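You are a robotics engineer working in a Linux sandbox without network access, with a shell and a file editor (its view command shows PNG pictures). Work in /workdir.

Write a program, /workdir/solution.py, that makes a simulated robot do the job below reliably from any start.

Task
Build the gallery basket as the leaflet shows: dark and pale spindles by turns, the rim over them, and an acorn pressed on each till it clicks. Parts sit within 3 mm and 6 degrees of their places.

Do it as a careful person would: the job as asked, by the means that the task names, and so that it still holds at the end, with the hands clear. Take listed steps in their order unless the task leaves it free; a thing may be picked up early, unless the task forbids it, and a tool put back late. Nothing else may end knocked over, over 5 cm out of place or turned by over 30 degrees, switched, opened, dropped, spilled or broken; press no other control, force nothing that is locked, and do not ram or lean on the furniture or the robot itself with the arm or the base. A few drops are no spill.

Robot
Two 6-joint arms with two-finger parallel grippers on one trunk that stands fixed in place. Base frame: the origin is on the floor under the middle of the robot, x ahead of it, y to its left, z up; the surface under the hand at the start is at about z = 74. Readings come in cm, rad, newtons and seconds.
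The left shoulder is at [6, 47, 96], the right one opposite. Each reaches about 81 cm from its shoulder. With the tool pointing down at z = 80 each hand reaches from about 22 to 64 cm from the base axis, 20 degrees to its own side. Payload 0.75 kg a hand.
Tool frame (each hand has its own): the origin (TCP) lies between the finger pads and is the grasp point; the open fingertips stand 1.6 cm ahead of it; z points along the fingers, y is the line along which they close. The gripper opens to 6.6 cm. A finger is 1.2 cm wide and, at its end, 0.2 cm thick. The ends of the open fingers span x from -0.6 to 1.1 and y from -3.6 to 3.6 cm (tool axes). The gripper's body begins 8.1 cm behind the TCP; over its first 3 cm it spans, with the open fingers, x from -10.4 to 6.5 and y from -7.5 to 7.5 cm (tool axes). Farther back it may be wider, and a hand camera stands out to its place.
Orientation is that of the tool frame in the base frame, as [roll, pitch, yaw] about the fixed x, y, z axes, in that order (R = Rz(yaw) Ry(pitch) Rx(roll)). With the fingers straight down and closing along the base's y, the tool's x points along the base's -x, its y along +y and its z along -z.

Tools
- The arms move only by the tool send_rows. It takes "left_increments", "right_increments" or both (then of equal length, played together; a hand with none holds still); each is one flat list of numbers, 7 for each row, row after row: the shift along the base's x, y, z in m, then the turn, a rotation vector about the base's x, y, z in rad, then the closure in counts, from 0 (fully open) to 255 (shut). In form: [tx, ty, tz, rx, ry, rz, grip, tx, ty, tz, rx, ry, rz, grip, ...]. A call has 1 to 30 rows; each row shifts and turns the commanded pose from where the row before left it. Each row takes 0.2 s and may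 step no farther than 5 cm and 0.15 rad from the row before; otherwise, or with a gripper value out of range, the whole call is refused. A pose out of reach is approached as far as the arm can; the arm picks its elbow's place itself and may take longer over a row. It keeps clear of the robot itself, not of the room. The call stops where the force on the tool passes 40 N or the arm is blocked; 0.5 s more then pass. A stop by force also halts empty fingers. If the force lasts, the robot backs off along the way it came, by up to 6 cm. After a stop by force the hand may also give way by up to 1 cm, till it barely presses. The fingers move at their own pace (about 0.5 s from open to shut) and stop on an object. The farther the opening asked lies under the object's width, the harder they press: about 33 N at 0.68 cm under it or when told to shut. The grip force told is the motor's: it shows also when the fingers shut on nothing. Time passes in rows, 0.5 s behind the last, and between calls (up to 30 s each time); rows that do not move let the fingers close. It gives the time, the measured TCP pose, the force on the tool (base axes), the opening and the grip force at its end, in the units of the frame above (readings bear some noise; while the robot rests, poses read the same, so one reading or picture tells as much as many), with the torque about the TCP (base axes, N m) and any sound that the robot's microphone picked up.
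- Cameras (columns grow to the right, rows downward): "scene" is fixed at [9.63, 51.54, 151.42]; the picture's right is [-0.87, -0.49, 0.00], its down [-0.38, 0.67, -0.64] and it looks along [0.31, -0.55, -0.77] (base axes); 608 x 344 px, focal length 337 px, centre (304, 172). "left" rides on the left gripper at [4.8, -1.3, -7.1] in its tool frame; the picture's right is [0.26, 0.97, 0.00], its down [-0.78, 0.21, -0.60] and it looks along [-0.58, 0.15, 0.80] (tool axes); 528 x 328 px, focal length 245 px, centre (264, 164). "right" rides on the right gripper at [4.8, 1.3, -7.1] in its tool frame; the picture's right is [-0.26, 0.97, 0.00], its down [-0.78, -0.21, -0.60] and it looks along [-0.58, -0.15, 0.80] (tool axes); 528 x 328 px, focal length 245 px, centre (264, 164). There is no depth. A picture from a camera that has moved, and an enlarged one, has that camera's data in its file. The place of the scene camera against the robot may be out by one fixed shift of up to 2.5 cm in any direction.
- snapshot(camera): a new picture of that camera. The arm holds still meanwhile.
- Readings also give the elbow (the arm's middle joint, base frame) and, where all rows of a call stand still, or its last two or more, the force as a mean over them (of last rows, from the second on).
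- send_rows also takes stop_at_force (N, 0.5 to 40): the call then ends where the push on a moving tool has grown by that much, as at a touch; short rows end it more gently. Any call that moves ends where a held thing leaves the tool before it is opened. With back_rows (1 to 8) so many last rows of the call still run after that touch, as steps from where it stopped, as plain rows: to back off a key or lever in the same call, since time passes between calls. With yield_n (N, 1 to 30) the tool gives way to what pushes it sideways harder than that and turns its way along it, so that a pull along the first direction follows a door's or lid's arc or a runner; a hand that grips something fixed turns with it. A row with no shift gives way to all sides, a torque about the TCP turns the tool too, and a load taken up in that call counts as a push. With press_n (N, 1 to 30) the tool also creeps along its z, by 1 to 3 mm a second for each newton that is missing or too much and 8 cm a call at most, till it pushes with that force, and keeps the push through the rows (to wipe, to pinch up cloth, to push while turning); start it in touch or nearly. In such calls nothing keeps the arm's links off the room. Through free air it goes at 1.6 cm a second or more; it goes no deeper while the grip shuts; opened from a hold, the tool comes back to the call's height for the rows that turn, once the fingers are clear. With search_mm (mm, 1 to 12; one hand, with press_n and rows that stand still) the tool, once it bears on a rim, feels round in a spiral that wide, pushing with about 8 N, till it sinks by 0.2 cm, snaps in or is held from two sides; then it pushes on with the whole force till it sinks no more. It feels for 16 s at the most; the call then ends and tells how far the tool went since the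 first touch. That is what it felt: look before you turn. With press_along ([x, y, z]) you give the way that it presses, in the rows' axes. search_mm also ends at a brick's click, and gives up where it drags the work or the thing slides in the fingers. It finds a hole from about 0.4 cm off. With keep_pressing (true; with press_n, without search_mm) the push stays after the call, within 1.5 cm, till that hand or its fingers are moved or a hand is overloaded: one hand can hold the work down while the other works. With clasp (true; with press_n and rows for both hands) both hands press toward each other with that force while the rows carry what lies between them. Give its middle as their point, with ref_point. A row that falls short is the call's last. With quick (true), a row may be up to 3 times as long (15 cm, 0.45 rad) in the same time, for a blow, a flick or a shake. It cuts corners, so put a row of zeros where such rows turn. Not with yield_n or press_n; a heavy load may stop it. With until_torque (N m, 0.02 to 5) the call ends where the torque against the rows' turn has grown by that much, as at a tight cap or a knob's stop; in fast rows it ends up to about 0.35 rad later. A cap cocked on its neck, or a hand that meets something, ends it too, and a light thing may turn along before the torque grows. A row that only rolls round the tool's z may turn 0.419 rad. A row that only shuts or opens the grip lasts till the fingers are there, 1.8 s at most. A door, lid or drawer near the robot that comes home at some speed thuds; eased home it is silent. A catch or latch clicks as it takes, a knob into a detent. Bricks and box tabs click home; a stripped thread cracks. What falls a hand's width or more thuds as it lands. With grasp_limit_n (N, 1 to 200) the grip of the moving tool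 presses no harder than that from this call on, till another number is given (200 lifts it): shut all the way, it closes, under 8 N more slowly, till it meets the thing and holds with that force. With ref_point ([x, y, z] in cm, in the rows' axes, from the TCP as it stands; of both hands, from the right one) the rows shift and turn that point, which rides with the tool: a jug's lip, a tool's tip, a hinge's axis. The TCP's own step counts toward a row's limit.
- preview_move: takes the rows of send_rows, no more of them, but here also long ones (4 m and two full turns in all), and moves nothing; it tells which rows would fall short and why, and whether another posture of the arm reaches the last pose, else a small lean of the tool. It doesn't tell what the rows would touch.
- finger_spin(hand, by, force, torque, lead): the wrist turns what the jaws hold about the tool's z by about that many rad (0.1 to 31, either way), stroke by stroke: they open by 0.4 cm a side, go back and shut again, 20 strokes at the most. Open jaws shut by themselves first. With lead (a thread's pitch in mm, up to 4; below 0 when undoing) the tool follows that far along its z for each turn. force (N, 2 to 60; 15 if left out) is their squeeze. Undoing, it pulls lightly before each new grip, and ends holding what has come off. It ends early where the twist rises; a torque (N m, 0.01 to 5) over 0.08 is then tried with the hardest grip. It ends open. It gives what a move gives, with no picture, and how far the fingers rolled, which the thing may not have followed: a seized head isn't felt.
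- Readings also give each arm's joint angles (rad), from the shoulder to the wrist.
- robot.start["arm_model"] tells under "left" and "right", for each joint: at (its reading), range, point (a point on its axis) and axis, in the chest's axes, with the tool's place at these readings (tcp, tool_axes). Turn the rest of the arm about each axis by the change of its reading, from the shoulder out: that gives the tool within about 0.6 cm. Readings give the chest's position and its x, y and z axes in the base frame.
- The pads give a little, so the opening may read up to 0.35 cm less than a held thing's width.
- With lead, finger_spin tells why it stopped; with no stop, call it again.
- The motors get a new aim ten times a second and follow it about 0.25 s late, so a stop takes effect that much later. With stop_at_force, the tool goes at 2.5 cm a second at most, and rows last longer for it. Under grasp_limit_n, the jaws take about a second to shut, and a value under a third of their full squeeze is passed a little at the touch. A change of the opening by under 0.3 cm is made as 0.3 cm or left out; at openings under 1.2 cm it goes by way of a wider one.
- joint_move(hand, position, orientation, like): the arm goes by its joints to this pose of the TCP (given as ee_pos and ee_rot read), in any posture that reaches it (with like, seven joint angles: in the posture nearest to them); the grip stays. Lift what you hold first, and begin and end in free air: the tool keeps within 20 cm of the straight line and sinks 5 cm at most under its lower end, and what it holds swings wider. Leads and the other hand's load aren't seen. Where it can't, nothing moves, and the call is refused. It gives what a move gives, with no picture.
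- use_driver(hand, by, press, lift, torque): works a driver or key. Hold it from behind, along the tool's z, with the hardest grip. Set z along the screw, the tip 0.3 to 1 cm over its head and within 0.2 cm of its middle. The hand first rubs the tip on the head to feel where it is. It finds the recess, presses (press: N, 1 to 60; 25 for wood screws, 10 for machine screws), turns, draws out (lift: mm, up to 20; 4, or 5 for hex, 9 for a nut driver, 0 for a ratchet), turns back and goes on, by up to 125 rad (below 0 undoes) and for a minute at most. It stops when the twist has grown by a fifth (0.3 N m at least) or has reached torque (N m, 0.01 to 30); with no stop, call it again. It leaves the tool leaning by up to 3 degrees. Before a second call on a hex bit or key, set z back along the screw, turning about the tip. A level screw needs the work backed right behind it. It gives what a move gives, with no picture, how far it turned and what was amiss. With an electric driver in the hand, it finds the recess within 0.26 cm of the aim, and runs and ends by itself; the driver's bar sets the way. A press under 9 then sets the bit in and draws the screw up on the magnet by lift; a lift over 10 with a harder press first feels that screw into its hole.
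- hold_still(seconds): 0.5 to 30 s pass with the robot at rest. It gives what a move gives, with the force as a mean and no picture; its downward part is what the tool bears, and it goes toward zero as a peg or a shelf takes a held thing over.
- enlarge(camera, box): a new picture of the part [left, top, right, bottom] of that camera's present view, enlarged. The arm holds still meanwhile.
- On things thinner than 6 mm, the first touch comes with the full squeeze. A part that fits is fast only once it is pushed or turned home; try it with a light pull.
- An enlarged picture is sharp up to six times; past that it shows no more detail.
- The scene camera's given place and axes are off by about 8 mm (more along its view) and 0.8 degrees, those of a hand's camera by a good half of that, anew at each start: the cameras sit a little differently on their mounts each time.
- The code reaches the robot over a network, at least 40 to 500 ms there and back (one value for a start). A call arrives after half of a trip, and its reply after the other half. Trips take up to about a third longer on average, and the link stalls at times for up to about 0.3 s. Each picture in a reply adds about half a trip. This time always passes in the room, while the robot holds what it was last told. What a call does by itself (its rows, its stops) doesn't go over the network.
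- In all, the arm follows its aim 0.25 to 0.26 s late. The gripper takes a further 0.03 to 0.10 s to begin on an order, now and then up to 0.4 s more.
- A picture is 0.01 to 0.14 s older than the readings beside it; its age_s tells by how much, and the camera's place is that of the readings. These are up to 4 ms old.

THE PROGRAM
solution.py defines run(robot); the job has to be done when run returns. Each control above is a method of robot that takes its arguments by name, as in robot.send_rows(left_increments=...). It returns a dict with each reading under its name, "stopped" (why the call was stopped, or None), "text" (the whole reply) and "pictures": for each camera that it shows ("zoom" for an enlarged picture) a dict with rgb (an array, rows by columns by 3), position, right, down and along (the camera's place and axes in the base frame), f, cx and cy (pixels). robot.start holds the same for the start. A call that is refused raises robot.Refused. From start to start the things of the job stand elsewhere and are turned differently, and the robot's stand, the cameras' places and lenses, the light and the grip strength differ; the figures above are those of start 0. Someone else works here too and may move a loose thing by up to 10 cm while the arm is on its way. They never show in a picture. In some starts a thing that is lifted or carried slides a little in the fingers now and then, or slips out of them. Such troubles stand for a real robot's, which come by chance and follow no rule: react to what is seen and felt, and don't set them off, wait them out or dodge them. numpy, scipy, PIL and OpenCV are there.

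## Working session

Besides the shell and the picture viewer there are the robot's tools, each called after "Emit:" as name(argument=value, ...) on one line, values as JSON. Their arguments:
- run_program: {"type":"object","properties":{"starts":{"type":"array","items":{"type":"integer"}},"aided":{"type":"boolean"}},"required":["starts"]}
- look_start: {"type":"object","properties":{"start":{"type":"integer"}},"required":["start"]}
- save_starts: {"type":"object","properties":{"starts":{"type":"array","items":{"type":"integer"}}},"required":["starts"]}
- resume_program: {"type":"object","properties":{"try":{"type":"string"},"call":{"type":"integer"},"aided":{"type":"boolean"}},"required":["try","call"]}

Start 0 reads:
time: 0.0
left_ee_pos: [38.66, 15.91, 95.26]
left_ee_rot: [3.133, -0.009, -3.141]
left_wrist_force: [0.0, 0.2, -0.4]
left_torque: [0.02, -0.03, 0.02]
left_grip_width: 6.6
left_grasp_force: 0.0
left_joint angles: [0.761, 0.361, 0.0, 1.438, 0.0, 1.356, 0.761]
left_elbow: [17.68, 35.89, 121.99]
right_ee_pos: [35.61, -21.99, 107.09]
right_ee_rot: [-3.135, -0.009, -3.14]
right_wrist_force: [-0.9, 0.3, 0.1]
right_torque: [0.0, 0.0, 0.02]
right_grip_width: 6.6
right_grasp_force: 0.0
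right_joint angles: [0.702, 0.105, 0.0, 1.405, 0.0, 1.644, 0.7]
right_elbow: [12.88, -41.2, 125.22]
chest position: [-0.01, 0.0, 95.99]
chest axes: [[1.0, 0.0004, 0.0], [-0.0004, 1.0, 0.0], [0.0, 0.0, 1.0]]
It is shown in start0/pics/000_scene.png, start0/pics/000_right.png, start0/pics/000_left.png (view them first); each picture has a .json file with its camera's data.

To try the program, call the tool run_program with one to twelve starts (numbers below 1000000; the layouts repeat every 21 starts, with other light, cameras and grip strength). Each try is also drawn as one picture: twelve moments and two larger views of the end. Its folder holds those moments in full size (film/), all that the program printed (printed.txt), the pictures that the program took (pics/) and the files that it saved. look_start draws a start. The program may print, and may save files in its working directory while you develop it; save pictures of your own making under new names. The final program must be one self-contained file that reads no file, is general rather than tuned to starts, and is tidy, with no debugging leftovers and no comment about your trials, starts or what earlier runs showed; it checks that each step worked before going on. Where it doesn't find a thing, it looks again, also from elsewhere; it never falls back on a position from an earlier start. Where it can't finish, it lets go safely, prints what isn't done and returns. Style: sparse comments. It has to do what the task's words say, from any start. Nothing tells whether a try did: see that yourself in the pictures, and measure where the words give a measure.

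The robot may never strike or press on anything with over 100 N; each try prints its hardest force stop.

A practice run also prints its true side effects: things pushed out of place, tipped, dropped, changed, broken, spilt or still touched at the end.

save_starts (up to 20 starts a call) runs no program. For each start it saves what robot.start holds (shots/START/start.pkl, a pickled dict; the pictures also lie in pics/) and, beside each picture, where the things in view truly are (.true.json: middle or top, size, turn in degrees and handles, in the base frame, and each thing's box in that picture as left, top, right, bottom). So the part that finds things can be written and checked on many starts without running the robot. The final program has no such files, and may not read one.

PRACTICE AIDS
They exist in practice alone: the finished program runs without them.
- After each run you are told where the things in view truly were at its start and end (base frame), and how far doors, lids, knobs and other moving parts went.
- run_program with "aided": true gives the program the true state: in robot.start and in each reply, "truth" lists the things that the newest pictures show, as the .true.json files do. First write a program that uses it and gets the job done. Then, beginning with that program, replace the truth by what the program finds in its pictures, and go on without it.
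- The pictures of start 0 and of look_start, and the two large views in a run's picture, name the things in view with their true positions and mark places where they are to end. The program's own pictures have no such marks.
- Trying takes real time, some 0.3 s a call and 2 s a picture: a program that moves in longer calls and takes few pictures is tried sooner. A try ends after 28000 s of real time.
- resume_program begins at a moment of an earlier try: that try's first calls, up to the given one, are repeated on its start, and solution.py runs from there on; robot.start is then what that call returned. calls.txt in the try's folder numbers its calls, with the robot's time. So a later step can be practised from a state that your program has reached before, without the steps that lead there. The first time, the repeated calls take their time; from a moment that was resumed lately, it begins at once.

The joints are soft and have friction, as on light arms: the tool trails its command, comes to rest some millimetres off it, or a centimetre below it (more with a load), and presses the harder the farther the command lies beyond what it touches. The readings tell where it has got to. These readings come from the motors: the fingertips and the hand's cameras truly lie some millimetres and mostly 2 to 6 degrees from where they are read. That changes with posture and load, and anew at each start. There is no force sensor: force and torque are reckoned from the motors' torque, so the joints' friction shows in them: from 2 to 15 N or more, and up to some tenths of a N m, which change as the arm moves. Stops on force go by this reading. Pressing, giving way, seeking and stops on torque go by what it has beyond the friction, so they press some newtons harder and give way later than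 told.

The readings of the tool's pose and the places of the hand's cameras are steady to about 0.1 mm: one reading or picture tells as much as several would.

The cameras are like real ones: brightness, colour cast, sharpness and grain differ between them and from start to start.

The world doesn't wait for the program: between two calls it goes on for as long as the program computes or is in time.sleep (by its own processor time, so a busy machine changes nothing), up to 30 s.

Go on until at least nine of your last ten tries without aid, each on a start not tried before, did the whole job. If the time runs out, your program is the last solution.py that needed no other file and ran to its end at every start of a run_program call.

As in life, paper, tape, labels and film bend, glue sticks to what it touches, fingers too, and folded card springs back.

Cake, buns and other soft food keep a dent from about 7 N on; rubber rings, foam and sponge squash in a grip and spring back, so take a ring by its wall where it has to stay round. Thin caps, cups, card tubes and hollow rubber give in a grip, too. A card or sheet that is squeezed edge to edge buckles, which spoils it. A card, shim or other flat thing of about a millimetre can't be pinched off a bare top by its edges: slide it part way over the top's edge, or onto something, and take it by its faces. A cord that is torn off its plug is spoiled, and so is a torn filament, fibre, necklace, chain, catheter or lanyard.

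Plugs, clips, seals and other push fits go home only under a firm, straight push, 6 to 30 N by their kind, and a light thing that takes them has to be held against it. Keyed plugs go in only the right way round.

```bash
cd /workdir; ls -laR . | head -50; cat start0/pics/*.json; nproc; python3 -c "import cv2, scipy, numpy; print(cv2.__version__, scipy.__version__, numpy.__version__)"
```

```text
.:
total 16
drwxr-xr-x  4 agent agent 4096 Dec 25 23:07 .
drwxr-xr-x 22 root  root  4096 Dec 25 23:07 ..
drwxr-xr-x  2 agent agent 4096 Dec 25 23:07 pics
drwxr-xr-x  3 agent agent 4096 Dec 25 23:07 start0

./pics:
total 8
drwxr-xr-x 2 agent agent 4096 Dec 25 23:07 .
drwxr-xr-x 4 agent agent 4096 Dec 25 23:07 ..

./start0:
total 12
drwxr-xr-x 3 agent agent 4096 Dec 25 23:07 .
drwxr-xr-x 4 agent agent 4096 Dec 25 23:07 ..
drwxr-xr-x 2 agent agent 4096 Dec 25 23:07 pics

./start0/pics:
total 824
drwxr-xr-x 2 agent agent   4096 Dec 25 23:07 .
drwxr-xr-x 3 agent agent   4096 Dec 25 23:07 ..
-rw-r--r-- 1 agent agent    195 Jan  1  1970 000_left.json
-rw-r--r-- 1 agent agent 252604 Jan  1  1970 000_left.png
-rw-r--r-- 1 agent agent    199 Jan  1  1970 000_right.json
-rw-r--r-- 1 agent agent 238019 Jan  1  1970 000_right.png
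-rw-r--r-- 1 agent agent    194 Jan  1  1970 000_scene.json
-rw-r--r-- 1 agent agent 325629 Jan  1  1970 000_scene.png
{"position": [33.91, 14.53, 102.45], "right": [-0.2567, 0.9665, 0.0108], "down": [0.7807, 0.2007, 0.5919], "along": [0.5699, 0.1604, -0.806], "f": 245.2, "cx": 264.0, "cy": 164.0, "age_s": 0.017}{"position": [31.01, -20.68, 114.26], "right": [0.2541, 0.9672, -0.0096], "down": [0.7811, -0.1993, 0.5918], "along": [0.5704, -0.1578, -0.8061], "f": 245.2, "cx": 264.0, "cy": 164.0, "age_s": 0.037}{"position": [9.63, 51.54, 151.42], "right": [-0.8695, -0.494, 0.0], "down": [-0.3816, 0.6717, -0.635], "along": [0.3137, -0.5521, -0.7725], "f": 336.6, "cx": 304.0, "cy": 172.0, "age_s": 0.022}2
4.12.0 1.16.1 2.3.5
```

View /workdir/start0/pics/000_scene.png

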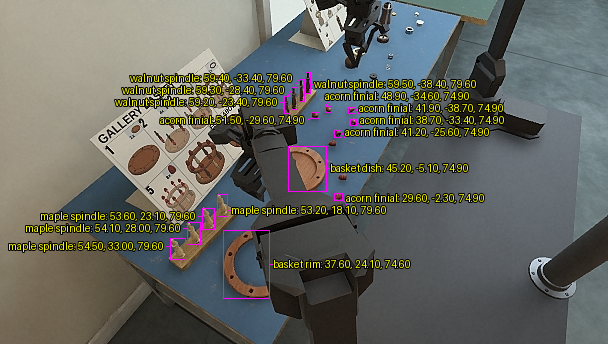

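View /workdir/start0/pics/000_right.png

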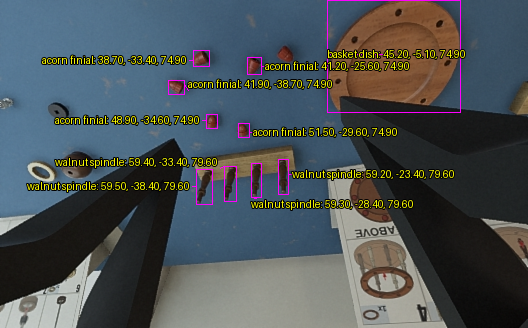

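View /workdir/start0/pics/000_left.png

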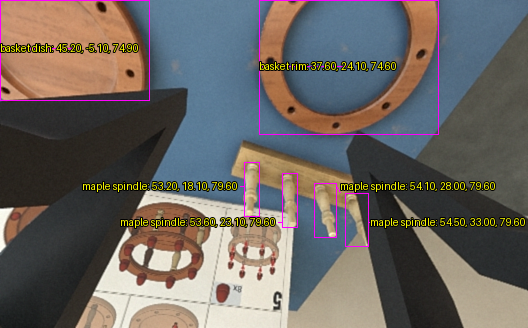

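Emit:
save_starts(starts=[0,1,2,3,4,5,6,7,8,9,10,11,12,13,14,15,16,17,18,19])

```text
shots/0: start.pkl, pics/000_scene.true.json, pics/000_right.true.json, pics/000_left.true.json
shots/1: start.pkl, pics/000_scene.true.json, pics/000_right.true.json, pics/000_left.true.json
shots/2: start.pkl, pics/000_scene.true.json, pics/000_right.true.json, pics/000_left.true.json
shots/3: start.pkl, pics/000_scene.true.json, pics/000_right.true.json, pics/000_left.true.json
shots/4: start.pkl, pics/000_scene.true.json, pics/000_right.true.json, pics/000_left.true.json
shots/5: start.pkl, pics/000_scene.true.json, pics/000_right.true.json, pics/000_left.true.json
shots/6: start.pkl, pics/000_scene.true.json, pics/000_right.true.json, pics/000_left.true.json
shots/7: start.pkl, pics/000_scene.true.json, pics/000_right.true.json, pics/000_left.true.json
shots/8: start.pkl, pics/000_scene.true.json, pics/000_right.true.json, pics/000_left.true.json
shots/9: start.pkl, pics/000_scene.true.json, pics/000_right.true.json, pics/000_left.true.json
shots/10: start.pkl, pics/000_scene.true.json, pics/000_right.true.json, pics/000_left.true.json
shots/11: start.pkl, pics/000_scene.true.json, pics/000_right.true.json, pics/000_left.true.json
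shots/12: start.pkl, pics/000_scene.true.json, pics/000_right.true.json, pics/000_left.true.json
shots/13: start.pkl, pics/000_scene.true.json, pics/000_right.true.json, pics/000_left.true.json
shots/14: start.pkl, pics/000_scene.true.json, pics/000_right.true.json, pics/000_left.true.json
shots/15: start.pkl, pics/000_scene.true.json, pics/000_right.true.json, pics/000_left.true.json
shots/16: start.pkl, pics/000_scene.true.json, pics/000_right.true.json, pics/000_left.true.json
shots/17: start.pkl, pics/000_scene.true.json, pics/000_right.true.json, pics/000_left.true.json
shots/18: start.pkl, pics/000_scene.true.json, pics/000_right.true.json, pics/000_left.true.json
shots/19: start.pkl, pics/000_scene.true.json, pics/000_right.true.json, pics/000_left.true.json
```

Emit:
look_start(start=1)

```text
time: 0.0
left_ee_pos: [44.06, 35.72, 104.22]
left_ee_rot: [3.14, -0.009, 3.14]
left_wrist_force: [-0.8, 0.2, 0.0]
left_torque: [0.0, 0.05, 0.01]
left_grip_width: 6.59
left_grasp_force: 0.1
left_joint angles: [0.288, 0.134, 0.0, 1.463, 0.0, 1.557, 0.286]
left_elbow: [15.5, 44.19, 124.89]
right_ee_pos: [37.58, -64.71, 97.91]
right_ee_rot: [3.126, -0.029, -3.141]
right_wrist_force: [-0.8, -1.1, -0.4]
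right_torque: [-0.01, -0.01, 0.0]
right_grip_width: 6.59
right_grasp_force: 0.0
right_joint angles: [-0.51, 0.065, 0.0, 1.765, -0.002, 1.346, -0.511]
right_elbow: [12.9, -50.9, 125.58]
chest position: [0.01, -0.0, 96.0]
chest axes: [[1.0, 0.0, 0.0], [0.0, 1.0, 0.0], [0.0, 0.0, 1.0]]
pictures: runs/002_start1/pics/000_scene.png, runs/002_start1/pics/000_right.png, runs/002_start1/pics/000_left.png
```

```bash
cd /workdir; ls shots/0 shots/0/pics; cat shots/0/pics/000_scene.true.json; echo; python3 -c "
import pickle
d=pickle.load(open('shots/0/start.pkl','rb'))
for k,v in d.items():
    if k=='pictures':
        for c,p in v.items(): print(c,{a:(b if a!='rgb' else b.shape) for a,b in p.items()})
    else: print(k,repr(v))
"
```

```text
shots/0:
pics
start.pkl

shots/0/pics:
000_left.json
000_left.png
000_left.true.json
000_right.json
000_right.png
000_right.true.json
000_scene.json
000_scene.png
000_scene.true.json
{"time_s": 0.0, "things": [{"name": "basket dish", "centre": [45.2, -5.1, 74.9], "size": [18.4, 18.4, 1.8], "yaw": -89.0, "tilt": 0, "foot_top_z": [74.0, 75.8], "box": [288, 146, 326, 191]}, {"name": "walnut spindle", "centre": [59.2, -23.4, 79.6], "size": [1.6, 1.6, 9.5], "yaw": 91.0, "tilt": 0, "foot_top_z": [74.9, 84.4], "box": [284, 96, 289, 113]}, {"name": "maple spindle", "centre": [54.5, 33.0, 79.6], "size": [1.6, 1.6, 9.5], "yaw": 85.0, "tilt": 0, "foot_top_z": [74.9, 84.4], "box": [170, 238, 185, 259]}, {"name": "walnut spindle", "centre": [59.3, -28.4, 79.6], "size": [1.6, 1.6, 9.5], "yaw": 91.0, "tilt": 0, "foot_top_z": [74.9, 84.4], "box": [291, 87, 297, 109]}, {"name": "maple spindle", "centre": [54.1, 28.0, 79.6], "size": [1.6, 1.6, 9.5], "yaw": 85.0, "tilt": 0, "foot_top_z": [74.9, 84.4], "box": [187, 222, 200, 244]}, {"name": "walnut spindle",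 "centre": [59.4, -33.4, 79.6], "size": [1.6, 1.6, 9.5], "yaw": 91.0, "tilt": 0, "foot_top_z": [74.9, 84.4], "box": [299, 79, 304, 101]}, {"name": "maple spindle", "centre": [53.6, 23.1, 79.6], "size": [1.6, 1.6, 9.5], "yaw": 85.0, "tilt": 0, "foot_top_z": [74.9, 84.4], "box": [202, 208, 214, 229]}, {"name": "walnut spindle", "centre": [59.5, -38.4, 79.6], "size": [1.6, 1.6, 9.5], "yaw": 91.0, "tilt": 0, "foot_top_z": [74.9, 84.4], "box": [305, 72, 310, 93]}, {"name": "maple spindle", "centre": [53.2, 18.1, 79.6], "size": [1.6, 1.6, 9.5], "yaw": 85.0, "tilt": 0, "foot_top_z": [74.9, 84.4], "box": [217, 194, 227, 216]}, {"name": "basket rim", "centre": [37.6, 24.1, 74.6], "size": [17.9, 17.9, 1.2], "yaw": 108.0, "tilt": 0, "foot_top_z": [74.0, 75.2], "box": [223, 230, 269, 298]}, {"name": "acorn finial", "centre": [48.9, -34.6, 74.9], "size": [1.8, 1.8, 2.4], "yaw": 158.0, "tilt": 90, "foot_top_z": [74.0, 75.8], "box": [325, 106, 331, 112]}, {"name": "acorn finial", "centre": [41.2, -25.6, 74.9], "size": [1.8, 1.8, 2.4], "yaw": -33.0, "tilt": 90, "foot_top_z": [74.0, 75.8], "box": [334, 130, 341, 137]}, {"name": "acorn finial", "centre": [38.7, -33.4, 74.9], "size": [1.8, 1.8, 2.4], "yaw": -76.0, "tilt": 90, "foot_top_z": [74.0, 75.8], "box": [350, 119, 356, 125]}, {"name": "acorn finial", "centre": [29.6, -2.3, 74.9], "size": [1.8, 1.8, 2.4], "yaw": 57.0, "tilt": 90, "foot_top_z": [74.0, 75.8], "box": [334, 193, 342, 200]}, {"name": "acorn finial", "centre": [41.9, -38.7, 74.9], "size": [1.8, 1.8, 2.4], "yaw": -132.0, "tilt": 90, "foot_top_z": [74.0, 75.8], "box": [348, 107, 355, 113]}, {"name": "acorn finial", "centre": [51.5, -29.6, 74.9], "size": [1.8, 1.8, 2.4], "yaw": 178.0, "tilt": 90, "foot_top_z": [74.0, 75.8], "box": [311, 112, 319, 118]}]}
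stopped None
text 'time: 0.0\nleft_ee_pos: [38.66, 15.91, 95.26]\nleft_ee_rot: [3.133, -0.009, -3.141]\nleft_wrist_force: [0.0, 0.2, -0.4]\nleft_torque: [0.02, -0.03, 0.02]\nleft_grip_width: 6.6\nleft_grasp_force: 0.0\nleft_joint angles: [0.761, 0.361, 0.0, 1.438, 0.0, 1.356, 0.761]\nleft_elbow: [17.68, 35.89, 121.99]\nright_ee_pos: [35.61, -21.99, 107.09]\nright_ee_rot: [-3.135, -0.009, -3.14]\nright_wrist_force: [-0.9, 0.3, 0.1]\nright_torque: [0.0, 0.0, 0.02]\nright_grip_width: 6.6\nright_grasp_force: 0.0\nright_joint angles: [0.702, 0.105, 0.0, 1.405, 0.0, 1.644, 0.7]\nright_elbow: [12.88, -41.2, 125.22]\nchest position: [-0.01, 0.0, 95.99]\nchest axes: [[1.0, 0.0004, 0.0], [-0.0004, 1.0, 0.0], [0.0, 0.0, 1.0]]'
time 0.0
left_ee_pos [38.66, 15.91, 95.26]
left_ee_rot [3.133, -0.009, -3.141]
left_wrist_force [0.0, 0.2, -0.4]
left_torque [0.02, -0.03, 0.02]
left_grip_width 6.6
left_grasp_force 0.0
left_joint angles [0.761, 0.361, 0.0, 1.438, 0.0, 1.356, 0.761]
left_elbow [17.68, 35.89, 121.99]
right_ee_pos [35.61, -21.99, 107.09]
right_ee_rot [-3.135, -0.009, -3.14]
right_wrist_force [-0.9, 0.3, 0.1]
right_torque [0.0, 0.0, 0.02]
right_grip_width 6.6
right_grasp_force 0.0
right_joint angles [0.702, 0.105, 0.0, 1.405, 0.0, 1.644, 0.7]
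right_elbow [12.88, -41.2, 125.22]
chest position [-0.01, 0.0, 95.99]
chest axes [[1.0, 0.0004, 0.0], [-0.0004, 1.0, 0.0], [0.0, 0.0, 1.0]]
scene {'position': array([  9.63,  51.54, 151.42]), 'right': array([-0.8695, -0.494 ,  0.    ]), 'down': array([-0.3816,  0.6717, -0.635 ]), 'along': array([ 0.3137, -0.5521, -0.7725]), 'f': 336.6, 'cx': 304.0, 'cy': 172.0, 'age_s': 0.022, 'rgb': (344, 608, 3)}
right {'position': array([ 31.01, -20.68, 114.26]), 'right': array([ 0.2541,  0.9672, -0.0096]), 'down': array([ 0.7811, -0.1993,  0.5918]), 'along': array([ 0.5704, -0.1578, -0.8061]), 'f': 245.2, 'cx': 264.0, 'cy': 164.0, 'age_s': 0.037, 'rgb': (328, 528, 3)}
left {'position': array([ 33.91,  14.53, 102.45]), 'right': array([-0.2567,  0.9665,  0.0108]), 'down': array([0.7807, 0.2007, 0.5919]), 'along': array([ 0.5699,  0.1604, -0.806 ]), 'f': 245.2, 'cx': 264.0, 'cy': 164.0, 'age_s': 0.017, 'rgb': (328, 528, 3)}
arm_model {'left': {'at': [0.76096, 0.36041, 0.0, 1.43763, 0.0, 1.3563, 0.76044], 'range': [[-3.05433, 3.05433], [-1.81514, 1.22173], [0.0, 0.0], [0.03491, 3.10669], [-3.05433, 3.05433], [-1.8326, 2.19911], [-3.05433, 3.05433]], 'point': [[6.0, 47.0, -4.81], [6.0, 47.0, 0.0], [6.0, 47.0, 0.0], [17.7, 35.86, 25.97], [31.81, 22.42, 21.46], [38.87, 15.7, 19.21], [38.77, 15.8, 8.74]], 'axis': [[0.0, 0.0, -1.0], [0.6896, 0.7242, 0.0], [0.0, 0.0, 0.0], [0.6896, 0.7242, 0.0], [-0.7056, 0.6719, 0.2253], [0.6896, 0.7242, 0.0001], [0.0092, -0.0089, 0.9999]], 'slides': [False, False, False, False, False, False, False], 'tcp': [38.69, 15.88, -0.76], 'tool_axes': [[-1.0, -0.0003, 0.0084], [-0.0002, 1.0, 0.0089], [-0.0084, 0.0089, -0.9999]]}, 'right': {'at': [0.70145, 0.10455, 0.0, 1.40429, 0.0, 1.64445, 0.69953], 'range': [[-3.05433, 3.05433], [-1.81514, 1.22173], [0.0, 0.0], [0.03491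, 3.10669], [-3.05433, 3.05433], [-1.8326, 2.19911], [-3.05433, 3.05433]], 'point': [[6.0, -47.0, -4.8], [6.0, -47.0, 0.0], [6.0, -47.0, 0.0], [12.91, -41.16, 29.21], [28.16, -28.27, 30.46], [35.79, -21.83, 31.08], [35.69, -21.91, 20.6]], 'axis': [[0.0, 0.0, 1.0], [-0.6454, 0.7639, 0.0], [0.0, 0.0, 0.0], [-0.6454, 0.7639, 0.0], [0.7624, 0.6441, 0.062], [-0.6454, 0.7639, 0.0001], [-0.0089, -0.0075, -0.9999]], 'slides': [False, False, False, False, False, False, False], 'tcp': [35.62, -21.98, 11.1], 'tool_axes': [[-1.0, -0.0012, 0.0081], [-0.0013, 1.0, -0.0075], [-0.0081, -0.0075, -0.9999]]}}
```

```bash
cd /workdir; mkdir -p tmp; python3 -c "
import pickle, numpy as np, cv2
for part in range(3):
  ims=[]
  for s in range(part*8,min(20,part*8+8)):
    d=pickle.load(open(f'shots/{s}/start.pkl','rb'))
    im=d['pictures']['scene']['rgb'][:,:,::-1].copy()
    cv2.putText(im,str(s),(5,20),0,0.7,(0,255,255),2)
    ims.append(im)
  rows=[np.hstack(ims[i:i+2]) for i in range(0,len(ims),2)]
  cv2.imwrite(f'tmp/scenes{part}.png',np.vstack(rows))
"
```

```text
(no output)
```

View /workdir/tmp/scenes0.png

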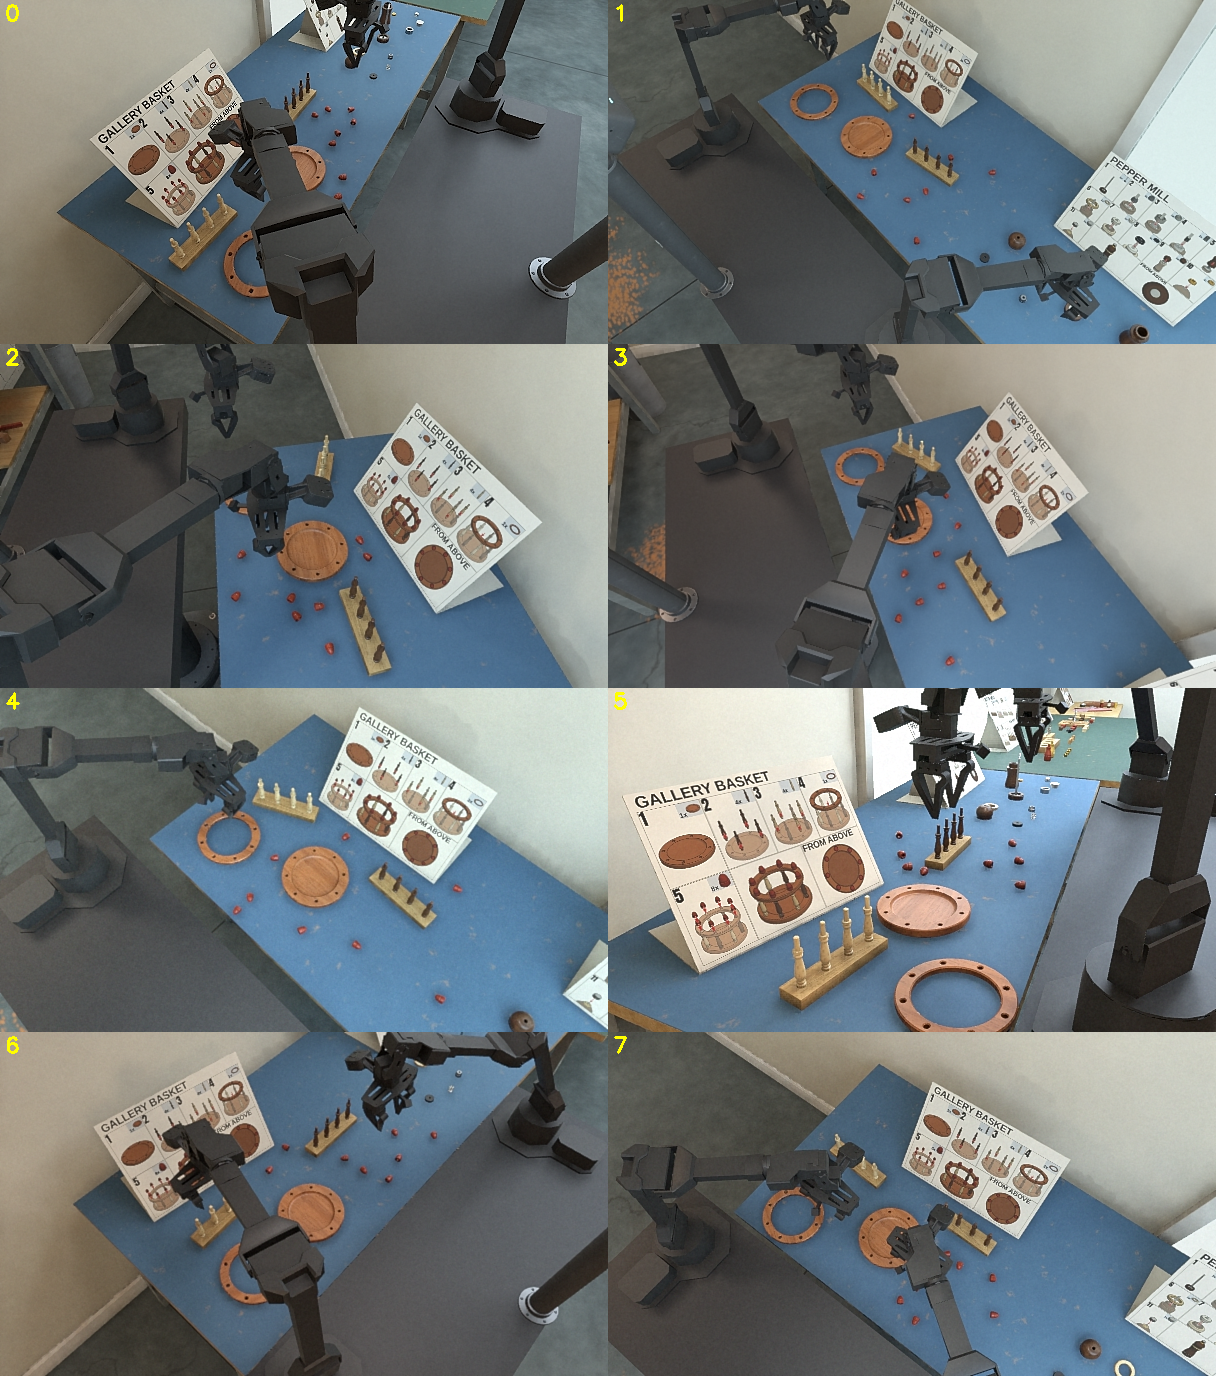

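View /workdir/tmp/scenes1.png

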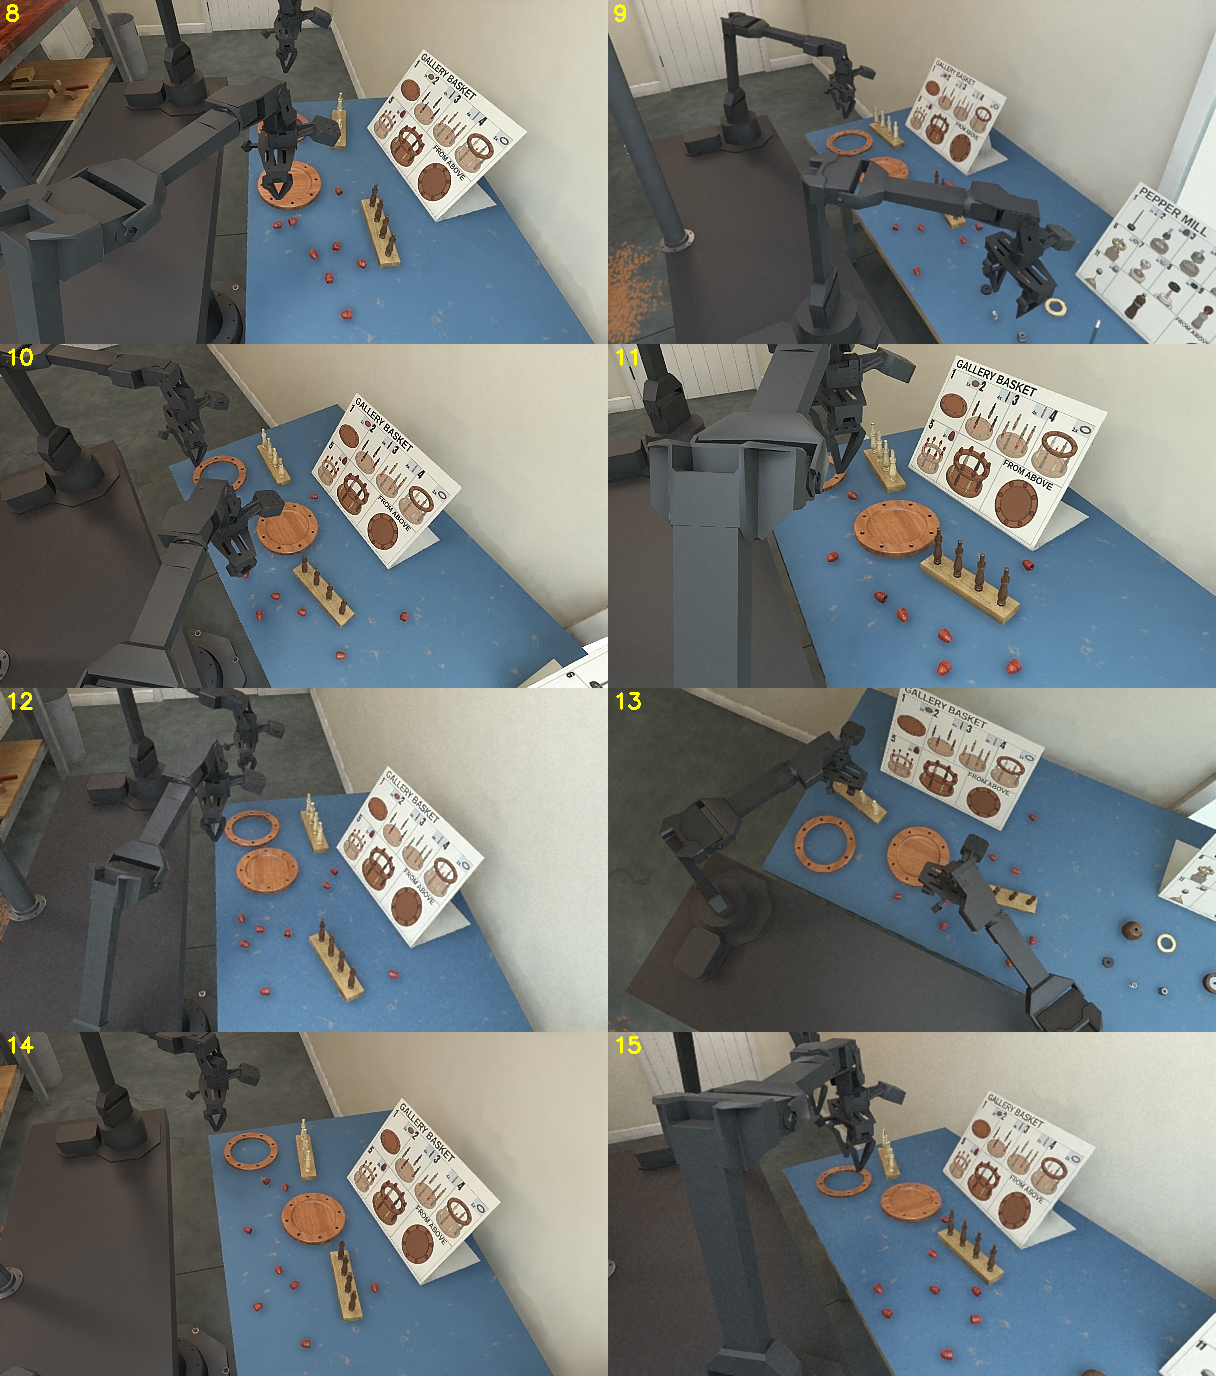

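```bash
cd /workdir; python3 -c "
import json,glob,pickle,numpy as np
for s in range(20):
    T={}
    for c in ['scene','left','right']:
        for t in json.load(open(f'shots/{s}/pics/000_{c}.true.json'))['things']:
            T[(t['name'],tuple(t['centre']))]=t
    d=pickle.load(open(f'shots/{s}/start.pkl','rb'))
    print('== start',s,'L',d['left_ee_pos'],'R',d['right_ee_pos'],'cam',d['pictures']['scene']['position'],d['pictures']['scene']['f'],d['pictures']['left']['f'], 'sh',d['arm_model']['left']['point'][1], d['chest position'])
    for n in sorted(set(k[0] for k in T)):
        L=[t for k,t in T.items() if k[0]==n]
        print('  ',n,L[0]['size'],L[0]['foot_top_z'],' '.join('(%.0f,%.0f%s)'%(t['centre'][0],t['centre'][1],(' y%d t%d'%(t['yaw'],t['tilt']) if 'acorn' in n and t['tilt']!=90 else '')) for t in L))
"
```

```text
== start 0 L [38.66, 15.91, 95.26] R [35.61, -21.99, 107.09] cam [  9.63  51.54 151.42] 336.6 245.2 sh [6.0, 47.0, 0.0] [-0.01, 0.0, 95.99]
   acorn finial [1.8, 1.8, 2.4] [74.0, 75.8] (49,-35) (41,-26) (39,-33) (30,-2) (42,-39) (52,-30)
   basket dish [18.4, 18.4, 1.8] [74.0, 75.8] (45,-5)
   basket rim [17.9, 17.9, 1.2] [74.0, 75.2] (38,24)
   maple spindle [1.6, 1.6, 9.5] [74.9, 84.4] (54,33) (54,28) (54,23) (53,18)
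   walnut spindle [1.6, 1.6, 9.5] [74.9, 84.4] (59,-23) (59,-28) (59,-33) (60,-38)
== start 1 L [44.06, 35.72, 104.22] R [37.58, -64.71, 97.91] cam [ -8.82 -68.15 204.8 ] 460.5 245.2 sh [6.0, 47.0, 0.0] [0.01, -0.0, 96.0]
   acorn finial [1.8, 1.8, 2.4] [74.0, 75.8] (61,-8) (38,-11) (67,-22) (38,5) (31,-24) (45,-13)
   basket dish [18.4, 18.4, 1.8] [74.0, 75.8] (45,18)
   basket rim [17.9, 17.9, 1.2] [74.0, 75.2] (41,45)
   maple spindle [1.6, 1.6, 9.5] [74.9, 84.4] (61,40) (61,35) (61,30) (61,25)
   walnut spindle [1.6, 1.6, 9.5] [74.9, 84.4] (53,1) (54,-4) (54,-9) (55,-14)
== start 2 L [33.01, 12.94, 104.44] R [38.92, -15.26, 97.79] cam [ 39.07 -56.81 153.71] 373.5 245.2 sh [6.0, 47.0, 0.0] [0.01, -0.0, 95.99]
   acorn finial [1.8, 1.8, 2.4] [74.0, 75.8] (63,-3) (30,-13) (48,-30) (31,-2) (63,-8) (42,-16)
   basket dish [18.4, 18.4, 1.8] [74.0, 75.8] (50,-4)
   basket rim [17.9, 17.9, 1.2] [74.0, 75.2] (37,20)
   maple spindle [1.6, 1.6, 9.5] [74.9, 84.4] (61,30) (59,25) (57,20) (56,16)
   walnut spindle [1.6, 1.6, 9.5] [74.9, 84.4] (56,-19) (56,-24) (57,-29) (57,-34)
== start 3 L [37.74, 26.13, 105.85] R [34.57, -7.8, 100.2] cam [ 21.45 -47.41 163.37] 324.0 245.2 sh [6.0, 47.0, 0.0] [-0.01, 0.01, 95.99]
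   acorn finial [1.8, 1.8, 2.4] [74.0, 75.8] (36,-10) (58,-2) (44,-18) (36,-20) (38,-37) (48,-8)
   basket dish [18.4, 18.4, 1.8] [74.0, 75.8] (43,8)
   basket rim [17.9, 17.9, 1.2] [74.0, 75.2] (36,35)
   maple spindle [1.6, 1.6, 9.5] [74.9, 84.4] (54,38) (56,34) (58,29) (61,25)
   walnut spindle [1.6, 1.6, 9.5] [74.9, 84.4] (54,-15) (54,-20) (54,-25) (55,-30)
== start 4 L [38.12, 27.13, 99.15] R [35.87, -67.54, 100.44] cam [  5.85 -31.38 184.95] 458.7 245.2 sh [6.0, 47.0, 0.0] [0.0, 0.0, 96.0]
   acorn finial [1.8, 1.8, 2.4] [74.0, 75.8] (73,-24) (64,9) (32,15) (45,19) (27,15) (36,-2)
   basket dish [18.4, 18.4, 1.8] [74.0, 75.8] (49,6)
   basket rim [17.9, 17.9, 1.2] [74.0, 75.2] (41,33)
   maple spindle [1.6, 1.6, 9.5] [74.9, 84.4] (57,36) (59,31) (61,27) (63,22)
   walnut spindle [1.6, 1.6, 9.5] [74.9, 84.4] (61,-7) (60,-12) (60,-17) (60,-22)
== start 5 L [36.15, 26.92, 99.91] R [28.93, -1.93, 103.7] cam [ 11.04  90.11 120.09] 472.6 245.2 sh [6.0, 47.0, 0.0] [0.0, -0.0, 96.0]
   acorn finial [1.8, 1.8, 2.4] [74.0, 75.8] (54,1) (59,-6) (38,-9) (66,-18) (50,2) (28,-1)
   basket dish [18.4, 18.4, 1.8] [74.0, 75.8] (43,17)
   basket rim [17.9, 17.9, 1.2] [74.0, 75.2] (29,39)
   maple spindle [1.6, 1.6, 9.5] [74.9, 84.4] (50,47) (49,42) (48,38) (47,33)
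   walnut spindle [1.6, 1.6, 9.5] [74.9, 84.4] (49,-5) (49,-10) (49,-15) (48,-20)
== start 6 L [45.76, 35.62, 102.26] R [28.9, -2.87, 106.13] cam [ -7.2   66.7  187.61] 472.6 245.2 sh [6.0, 47.0, 0.0] [0.0, -0.0, 96.01]
   acorn finial [1.8, 1.8, 2.4] [74.0, 75.8] (56,9) (59,0) (36,-9) (31,-20) (28,-34) (43,-8)
   basket dish [18.4, 18.4, 1.8] [74.0, 75.8] (38,12)
   basket rim [17.9, 17.9, 1.2] [74.0, 75.2] (37,35)
   maple spindle [1.6, 1.6, 9.5] [74.9, 84.4] (54,38) (54,32) (54,28) (55,22)
   walnut spindle [1.6, 1.6, 9.5] [74.9, 84.4] (52,-6) (52,-11) (52,-16) (52,-21)
== start 7 L [31.74, 15.71, 104.4] R [34.53, -7.54, 98.31] cam [  7.   -24.04 207.74] 472.6 245.2 sh [6.0, 47.0, 0.0] [-0.02, -0.01, 96.0]
   acorn finial [1.8, 1.8, 2.4] [74.0, 75.8] (41,-29) (47,-14) (50,-23) (35,-7) (27,-13) (29,-6)
   basket dish [18.4, 18.4, 1.8] [74.0, 75.8] (42,7)
   basket rim [17.9, 17.9, 1.2] [74.0, 75.2] (30,35)
   maple spindle [1.6, 1.6, 9.5] [74.9, 84.4] (55,38) (55,33) (54,28) (54,23)
   walnut spindle [1.6, 1.6, 9.5] [74.9, 84.4] (57,-1) (57,-6) (57,-11) (57,-16)
== start 8 L [38.4, 31.41, 102.71] R [34.22, -9.09, 98.45] cam [ 35.22 -55.87 146.7 ] 344.1 245.2 sh [6.0, 47.0, 0.0] [0.01, 0.01, 96.02]
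   acorn finial [1.8, 1.8, 2.4] [74.0, 75.8] (50,8) (44,-18) (37,-1) (52,-15) (41,-12) (47,-10)
   basket dish [18.4, 18.4, 1.8] [74.0, 75.8] (37,12)
   basket rim [17.9, 17.9, 1.2] [74.0, 75.2] (37,39)
   maple spindle [1.6, 1.6, 9.5] [74.9, 84.4] (57,43) (56,38) (55,34) (54,29)
   walnut spindle [1.6, 1.6, 9.5] [74.9, 84.4] (58,1) (58,-4) (58,-9) (59,-14)
== start 9 L [36.04, 21.12, 98.81] R [35.31, -68.45, 101.63] cam [  -6.88 -111.48  170.56] 472.6 245.2 sh [6.0, 47.0, 0.0] [-0.01, -0.01, 96.01]
   acorn finial [1.8, 1.8, 2.4] [74.0, 75.8] (44,-18) (52,-29) (38,-14) (35,-33) (60,-25) (44,-3)
   basket dish [18.4, 18.4, 1.8] [74.0, 75.8] (46,14)
   basket rim [17.9, 17.9, 1.2] [74.0, 75.2] (43,39)
   drilled spindle block [19.6, 4.8, 2.0] [74.0, 76.0] (58,37)
   maple spindle [1.6, 1.6, 9.5] [74.9, 84.4] (57,44) (58,39) (58,34) (59,29)
   mill spring [1.3, 1.3, 1.8] [74.0, 75.8] (45,-54)
   pepper mill foot [5.4, 5.4, 15.9] [74.0, 89.9] (55,-74)
   walnut spindle [1.6, 1.6, 9.5] [74.9, 84.4] (57,-5)
== start 10 L [36.48, 20.41, 101.62] R [33.75, -10.59, 100.55] cam [ 30.2  -47.68 159.91] 344.1 245.2 sh [6.0, 47.0, 0.0] [0.0, -0.0, 95.99]
   acorn finial [1.8, 1.8, 2.4] [74.0, 75.8] (67,12) (48,-33) (67,-33) (38,10) (41,-12) (44,-19)
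   basket dish [18.4, 18.4, 1.8] [74.0, 75.8] (54,6)
   basket rim [17.9, 17.9, 1.2] [74.0, 75.2] (44,36)
   maple spindle [1.6, 1.6, 9.5] [74.9, 84.4] (63,39) (62,34) (62,29) (61,24)
   walnut spindle [1.6, 1.6, 9.5] [74.9, 84.4] (51,-10) (52,-14) (52,-19) (53,-24)
== start 11 L [36.14, 27.66, 99.17] R [28.9, -2.26, 104.15] cam [ 13.03 -60.55 135.08] 458.7 245.2 sh [6.0, 47.0, 0.0] [-0.0, -0.01, 96.02]
   acorn finial [1.8, 1.8, 2.4] [74.0, 75.8] (63,-9) (40,27) (40,-18) (47,-28) (29,9) (36,-11)
   basket dish [18.4, 18.4, 1.8] [74.0, 75.8] (44,12)
   basket rim [17.9, 17.9, 1.2] [74.0, 75.2] (33,42)
   maple spindle [1.6, 1.6, 9.5] [74.9, 84.4] (51,43) (51,38) (51,33) (50,28)
   walnut spindle [1.6, 1.6, 9.5] [74.9, 84.4] (47,-2) (48,-7) (50,-12) (52,-16)
== start 12 L [37.43, 33.19, 98.71] R [28.93, -2.33, 106.34] cam [ 37.81 -87.67 173.64] 472.6 245.2 sh [6.0, 47.0, 0.0] [0.02, -0.01, 95.99]
   acorn finial [1.8, 1.8, 2.4] [74.0, 75.8] (57,5) (60,11) (32,-4) (44,-10) (36,-27) (33,-12)
   basket dish [18.4, 18.4, 1.8] [74.0, 75.8] (40,14)
   basket rim [17.9, 17.9, 1.2] [74.0, 75.2] (37,34)
   maple spindle [1.6, 1.6, 9.5] [74.9, 84.4] (56,37) (57,32) (57,27) (58,22)
   walnut spindle [1.6, 1.6, 9.5] [74.9, 84.4] (52,-14) (53,-19) (55,-24) (56,-29)
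== start 13 L [43.8, 32.19, 100.85] R [28.64, -4.69, 106.13] cam [  3.76  -5.87 207.74] 472.6 245.2 sh [6.0, 47.0, 0.0] [-0.0, 0.01, 96.01]
   acorn finial [1.8, 1.8, 2.4] [74.0, 75.8] (27,-6) (51,-19) (52,-10) (30,10) (26,-27) (34,-30)
   basket dish [18.4, 18.4, 1.8] [74.0, 75.8] (43,9)
   basket rim [17.9, 17.9, 1.2] [74.0, 75.2] (35,36)
   maple spindle [1.6, 1.6, 9.5] [74.9, 84.4] (54,41) (52,36) (51,31) (50,26)
   walnut spindle [1.6, 1.6, 9.5] [74.9, 84.4] (41,-10) (42,-15) (43,-20) (44,-25)
== start 14 L [34.67, 23.43, 105.04] R [38.31, -63.73, 103.52] cam [ 35.46 -67.41 175.06] 446.5 245.2 sh [6.0, 47.0, 0.0] [0.01, 0.01, 96.01]
   acorn finial [1.8, 1.8, 2.4] [74.0, 75.8] (51,24) (67,-16) (46,28) (38,10) (37,-14) (47,-10)
   basket dish [18.4, 18.4, 1.8] [74.0, 75.8] (57,11)
   basket rim [17.9, 17.9, 1.2] [74.0, 75.2] (43,43)
   maple spindle [1.6, 1.6, 9.5] [74.9, 84.4] (61,44) (61,39) (60,34) (60,29)
   walnut spindle [1.6, 1.6, 9.5] [74.9, 84.4] (61,-5) (60,-10) (60,-15) (59,-20)
== start 15 L [33.43, 11.87, 105.31] R [32.39, -14.27, 102.86] cam [ 11.58 -74.07 137.06] 342.6 245.2 sh [6.0, 47.0, 0.0] [0.01, 0.0, 96.01]
   acorn finial [1.8, 1.8, 2.4] [74.0, 75.8] (30,-32) (48,-23) (42,-32) (58,-13) (35,-46) (45,-43)
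   basket dish [18.4, 18.4, 1.8] [74.0, 75.8] (54,-1)
   basket rim [17.9, 17.9, 1.2] [74.0, 75.2] (41,21)
   maple spindle [1.6, 1.6, 9.5] [74.9, 84.4] (61,31) (60,26) (58,21) (56,16)
   walnut spindle [1.6, 1.6, 9.5] [74.9, 84.4] (55,-20) (55,-25) (55,-30) (56,-35)
== start 16 L [33.64, 11.07, 102.16] R [32.93, -12.99, 98.57] cam [ 11.02  13.92 176.97] 384.6 245.2 sh [6.0, 47.0, 0.0] [0.0, 0.0, 96.0]
   acorn finial [1.8, 1.8, 2.4] [74.0, 75.8] (34,-36) (60,2) (27,-26) (57,-42) (34,-28) (26,-19)
   basket dish [18.4, 18.4, 1.8] [74.0, 75.8] (39,-3)
   basket rim [17.9, 17.9, 1.2] [74.0, 75.2] (32,22)
   maple spindle [1.6, 1.6, 9.5] [74.9, 84.4] (59,28) (59,23) (59,18) (58,13)
   walnut spindle [1.6, 1.6, 9.5] [74.9, 84.4] (52,-19) (51,-24) (51,-29) (51,-34)
== start 17 L [27.77, 8.49, 106.64] R [35.39, -22.32, 105.12] cam [ -7.57 -59.2  195.71] 450.4 245.2 sh [6.0, 47.0, 0.0] [0.0, -0.02, 96.0]
   acorn finial [1.8, 1.8, 2.4] [74.0, 75.8] (41,-12) (50,-21) (43,-46) (33,5) (50,-12) (61,-9)
   basket dish [18.4, 18.4, 1.8] [74.0, 75.8] (48,2)
   basket rim [17.9, 17.9, 1.2] [74.0, 75.2] (40,28)
   maple spindle [1.6, 1.6, 9.5] [74.9, 84.4] (57,31) (57,26) (57,21) (57,16)
   walnut spindle [1.6, 1.6, 9.5] [74.9, 84.4] (57,-18) (58,-23) (59,-28) (60,-33)
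== start 18 L [34.69, 7.41, 104.13] R [39.24, -25.24, 102.58] cam [ 23.04  66.09 135.91] 372.1 245.2 sh [6.0, 47.0, 0.0] [0.0, -0.01, 96.0]
   acorn finial [1.8, 1.8, 2.4] [74.0, 75.8] (33,-25) (50,-19) (32,-18) (41,-25) (30,5) (27,-43)
   basket dish [18.4, 18.4, 1.8] [74.0, 75.8] (44,-4)
   basket rim [17.9, 17.9, 1.2] [74.0, 75.2] (35,23)
   maple spindle [1.6, 1.6, 9.5] [74.9, 84.4] (55,26) (54,22) (52,17) (51,12)
   walnut spindle [1.6, 1.6, 9.5] [74.9, 84.4] (63,-19) (62,-24) (60,-29) (59,-34)
== start 19 L [40.13, 36.48, 99.0] R [28.96, -2.03, 107.28] cam [ -1.05 -85.42 152.41] 472.6 245.2 sh [6.0, 47.0, 0.0] [-0.0, 0.0, 95.99]
   acorn finial [1.8, 1.8, 2.4] [74.0, 75.8] (38,-6) (49,-20) (36,3) (48,-4) (36,12) (30,8)
   basket dish [18.4, 18.4, 1.8] [74.0, 75.8] (52,16)
   basket rim [17.9, 17.9, 1.2] [74.0, 75.2] (35,43)
   maple spindle [1.6, 1.6, 9.5] [74.9, 84.4] (54,48) (54,43) (54,38) (54,33)
   walnut spindle [1.6, 1.6, 9.5] [74.9, 84.4] (60,1) (60,-4) (60,-9) (61,-14)
```

```bash
cd /workdir; cat > solution.py <<'E'
def run(robot):
    print(robot.start.get('truth'))
    for box in ([10,60,290,290],[20,90,160,190],[140,80,280,180],[40,170,180,290],[130,150,290,250],[160,195,290,325],[260,185,370,255],[310,110,430,210],[275,260,420,344]):
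        r=robot.enlarge(camera='scene',box=box)
        p=r['pictures']['zoom']
        print(box,p['rgb'].shape,p['f'],p['cx'],p['cy'],r['time'])
    print(r['text'])
    print(r.keys())
E
```

```text
(no output)
```

Emit:
run_program(starts=[5], aided=true)

```text
start 5: the program crashed; ended at 0 s after 1 calls; force stops 0; side effects: none; picture: runs/003_start5/film.png
truly, at the start (base frame, cm): basket dish middle [43.1, 17.3, 74.9], turned -89.0 degrees; walnut spindle middle [48.9, -4.8, 79.6], turned 88.0 degrees; maple spindle middle [49.8, 47.4, 79.6], turned 78.0 degrees; walnut spindle middle [48.8, -9.8, 79.6], turned 88.0 degrees; maple spindle middle [48.8, 42.5, 79.6], turned 78.0 degrees; walnut spindle middle [48.6, -14.8, 79.6], turned 88.0 degrees; maple spindle middle [47.7, 37.6, 79.6], turned 78.0 degrees; walnut spindle middle [48.4, -19.8, 79.6], turned 88.0 degrees; maple spindle middle [46.7, 32.7, 79.6], turned 78.0 degrees; basket rim middle [28.8, 38.9, 74.6], turned 170.0 degrees; acorn finial middle [54.5, 0.6, 74.9], turned 37.0 degrees; acorn finial middle [59.1, -5.7, 74.9], turned -33.0 degrees; acorn finial middle [37.8, -9.0, 74.9], turned -7.0 degrees; acorn finial middle [65.6, -18.0, 74.9], turned -59.0 degrees; acorn finial middle [49.8, 1.6, 74.9], turned 100.0 degrees; acorn finial middle [28.3, -1.0, 74.9], turned 16.0 degrees
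truly, at the end (base frame, cm): basket dish middle [43.1, 17.3, 74.9], turned -89.0 degrees; walnut spindle middle [48.9, -4.8, 79.6], turned 88.0 degrees; maple spindle middle [49.8, 47.4, 79.6], turned 78.0 degrees; walnut spindle middle [48.8, -9.8, 79.6], turned 88.0 degrees; maple spindle middle [48.8, 42.5, 79.6], turned 78.0 degrees; walnut spindle middle [48.6, -14.8, 79.6], turned 88.0 degrees; maple spindle middle [47.7, 37.6, 79.6], turned 78.0 degrees; walnut spindle middle [48.4, -19.8, 79.6], turned 88.0 degrees; maple spindle middle [46.7, 32.7, 79.6], turned 78.0 degrees; basket rim middle [28.8, 38.9, 74.6], turned 170.0 degrees; acorn finial middle [54.5, 0.6, 74.9], turned 37.0 degrees; acorn finial middle [59.1, -5.7, 74.9], turned -33.0 degrees; acorn finial middle [37.8, -9.0, 74.9], turned -7.0 degrees; acorn finial middle [65.6, -18.0, 74.9], turned -59.0 degrees; acorn finial middle [49.8, 1.6, 74.9], turned 100.0 degrees; acorn finial middle [28.3, -1.0, 74.9], turned 16.0 degrees
w': -89.0, 'tilt': 0, 'foot_top_z': [74.0, 75.8]}, {'name': 'walnut spindle', 'centre': [48.9, -4.8, 79.6], 'size': [1.6, 1.6, 9.5], 'yaw': 88.0, 'tilt': 0, 'foot_top_z': [74.9, 84.4]}, {'name': 'maple spindle', 'centre': [49.8, 47.4, 79.6], 'size': [1.6, 1.6, 9.5], 'yaw': 78.0, 'tilt': 0, 'foot_top_z': [74.9, 84.4]}, {'name': 'walnut spindle', 'centre': [48.8, -9.8, 79.6], 'size': [1.6, 1.6, 9.5], 'yaw': 88.0, 'tilt': 0, 'foot_top_z': [74.9, 84.4]}, {'name': 'maple spindle', 'centre': [48.8, 42.5, 79.6], 'size': [1.6, 1.6, 9.5], 'yaw': 78.0, 'tilt': 0, 'foot_top_z': [74.9, 84.4]}, {'name': 'walnut spindle', 'centre': [48.6, -14.8, 79.6], 'size': [1.6, 1.6, 9.5], 'yaw': 88.0, 'tilt': 0, 'foot_top_z': [74.9, 84.4]}, {'name': 'maple spindle', 'centre': [47.7, 37.6, 79.6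], 'size': [1.6, 1.6, 9.5], 'yaw': 78.0, 'tilt': 0, 'foot_top_z': [74.9, 84.4]}, {'name': 'walnut spindle', 'centre': [48.4, -19.8, 79.6], 'size': [1.6, 1.6, 9.5], 'yaw': 88.0, 'tilt': 0, 'foot_top_z': [74.9, 84.4]}, {'name': 'maple spindle', 'centre': [46.7, 32.7, 79.6], 'size': [1.6, 1.6, 9.5], 'yaw': 78.0, 'tilt': 0, 'foot_top_z': [74.9, 84.4]}, {'name': 'basket rim', 'centre': [28.8, 38.9, 74.6], 'size': [17.9, 17.9, 1.2], 'yaw': 170.0, 'tilt': 0, 'foot_top_z': [74.0, 75.2]}, {'name': 'acorn finial', 'centre': [54.5, 0.6, 74.9], 'size': [1.8, 1.8, 2.4], 'yaw': 37.0, 'tilt': 90, 'foot_top_z': [74.0, 75.8]}, {'name': 'acorn finial', 'centre': [59.1, -5.7, 74.9], 'size': [1.8, 1.8, 2.4], 'yaw': -33.0, 'tilt': 90, 'foot_top_z': [74.0, 75.8]}, {'name': 'acorn finial', 'centre': [37.8, -9.0, 74.9], 'size': [1.8, 1.8, 2.4], 'yaw': -7.0, 'tilt': 90, 'foot_top_z': [74.0, 75.8]}, {'name': 'acorn finial', 'centre': [65.6, -18.0, 74.9], 'size': [1.8, 1.8, 2.4], 'yaw': -59.0, 'tilt': 90, 'foot_top_z': [74.0, 75.8]}, {'name': 'acorn finial', 'centre': [49.8, 1.6, 74.9], 'size': [1.8, 1.8, 2.4], 'yaw': 100.0, 'tilt': 90, 'foot_top_z': [74.0, 75.8]}, {'name': 'acorn finial', 'centre': [28.3, -1.0, 74.9], 'size': [1.8, 1.8, 2.4], 'yaw': 16.0, 'tilt': 90, 'foot_top_z': [74.0, 75.8]}]
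Traceback (most recent call last):
  File "solution.py", line 6, in run
    print(box,p['rgb'].shape,p['f'],p['cx'],p['cy'],r['time'])
                                                    ~^^^^^^^^
KeyError: 'time'
```

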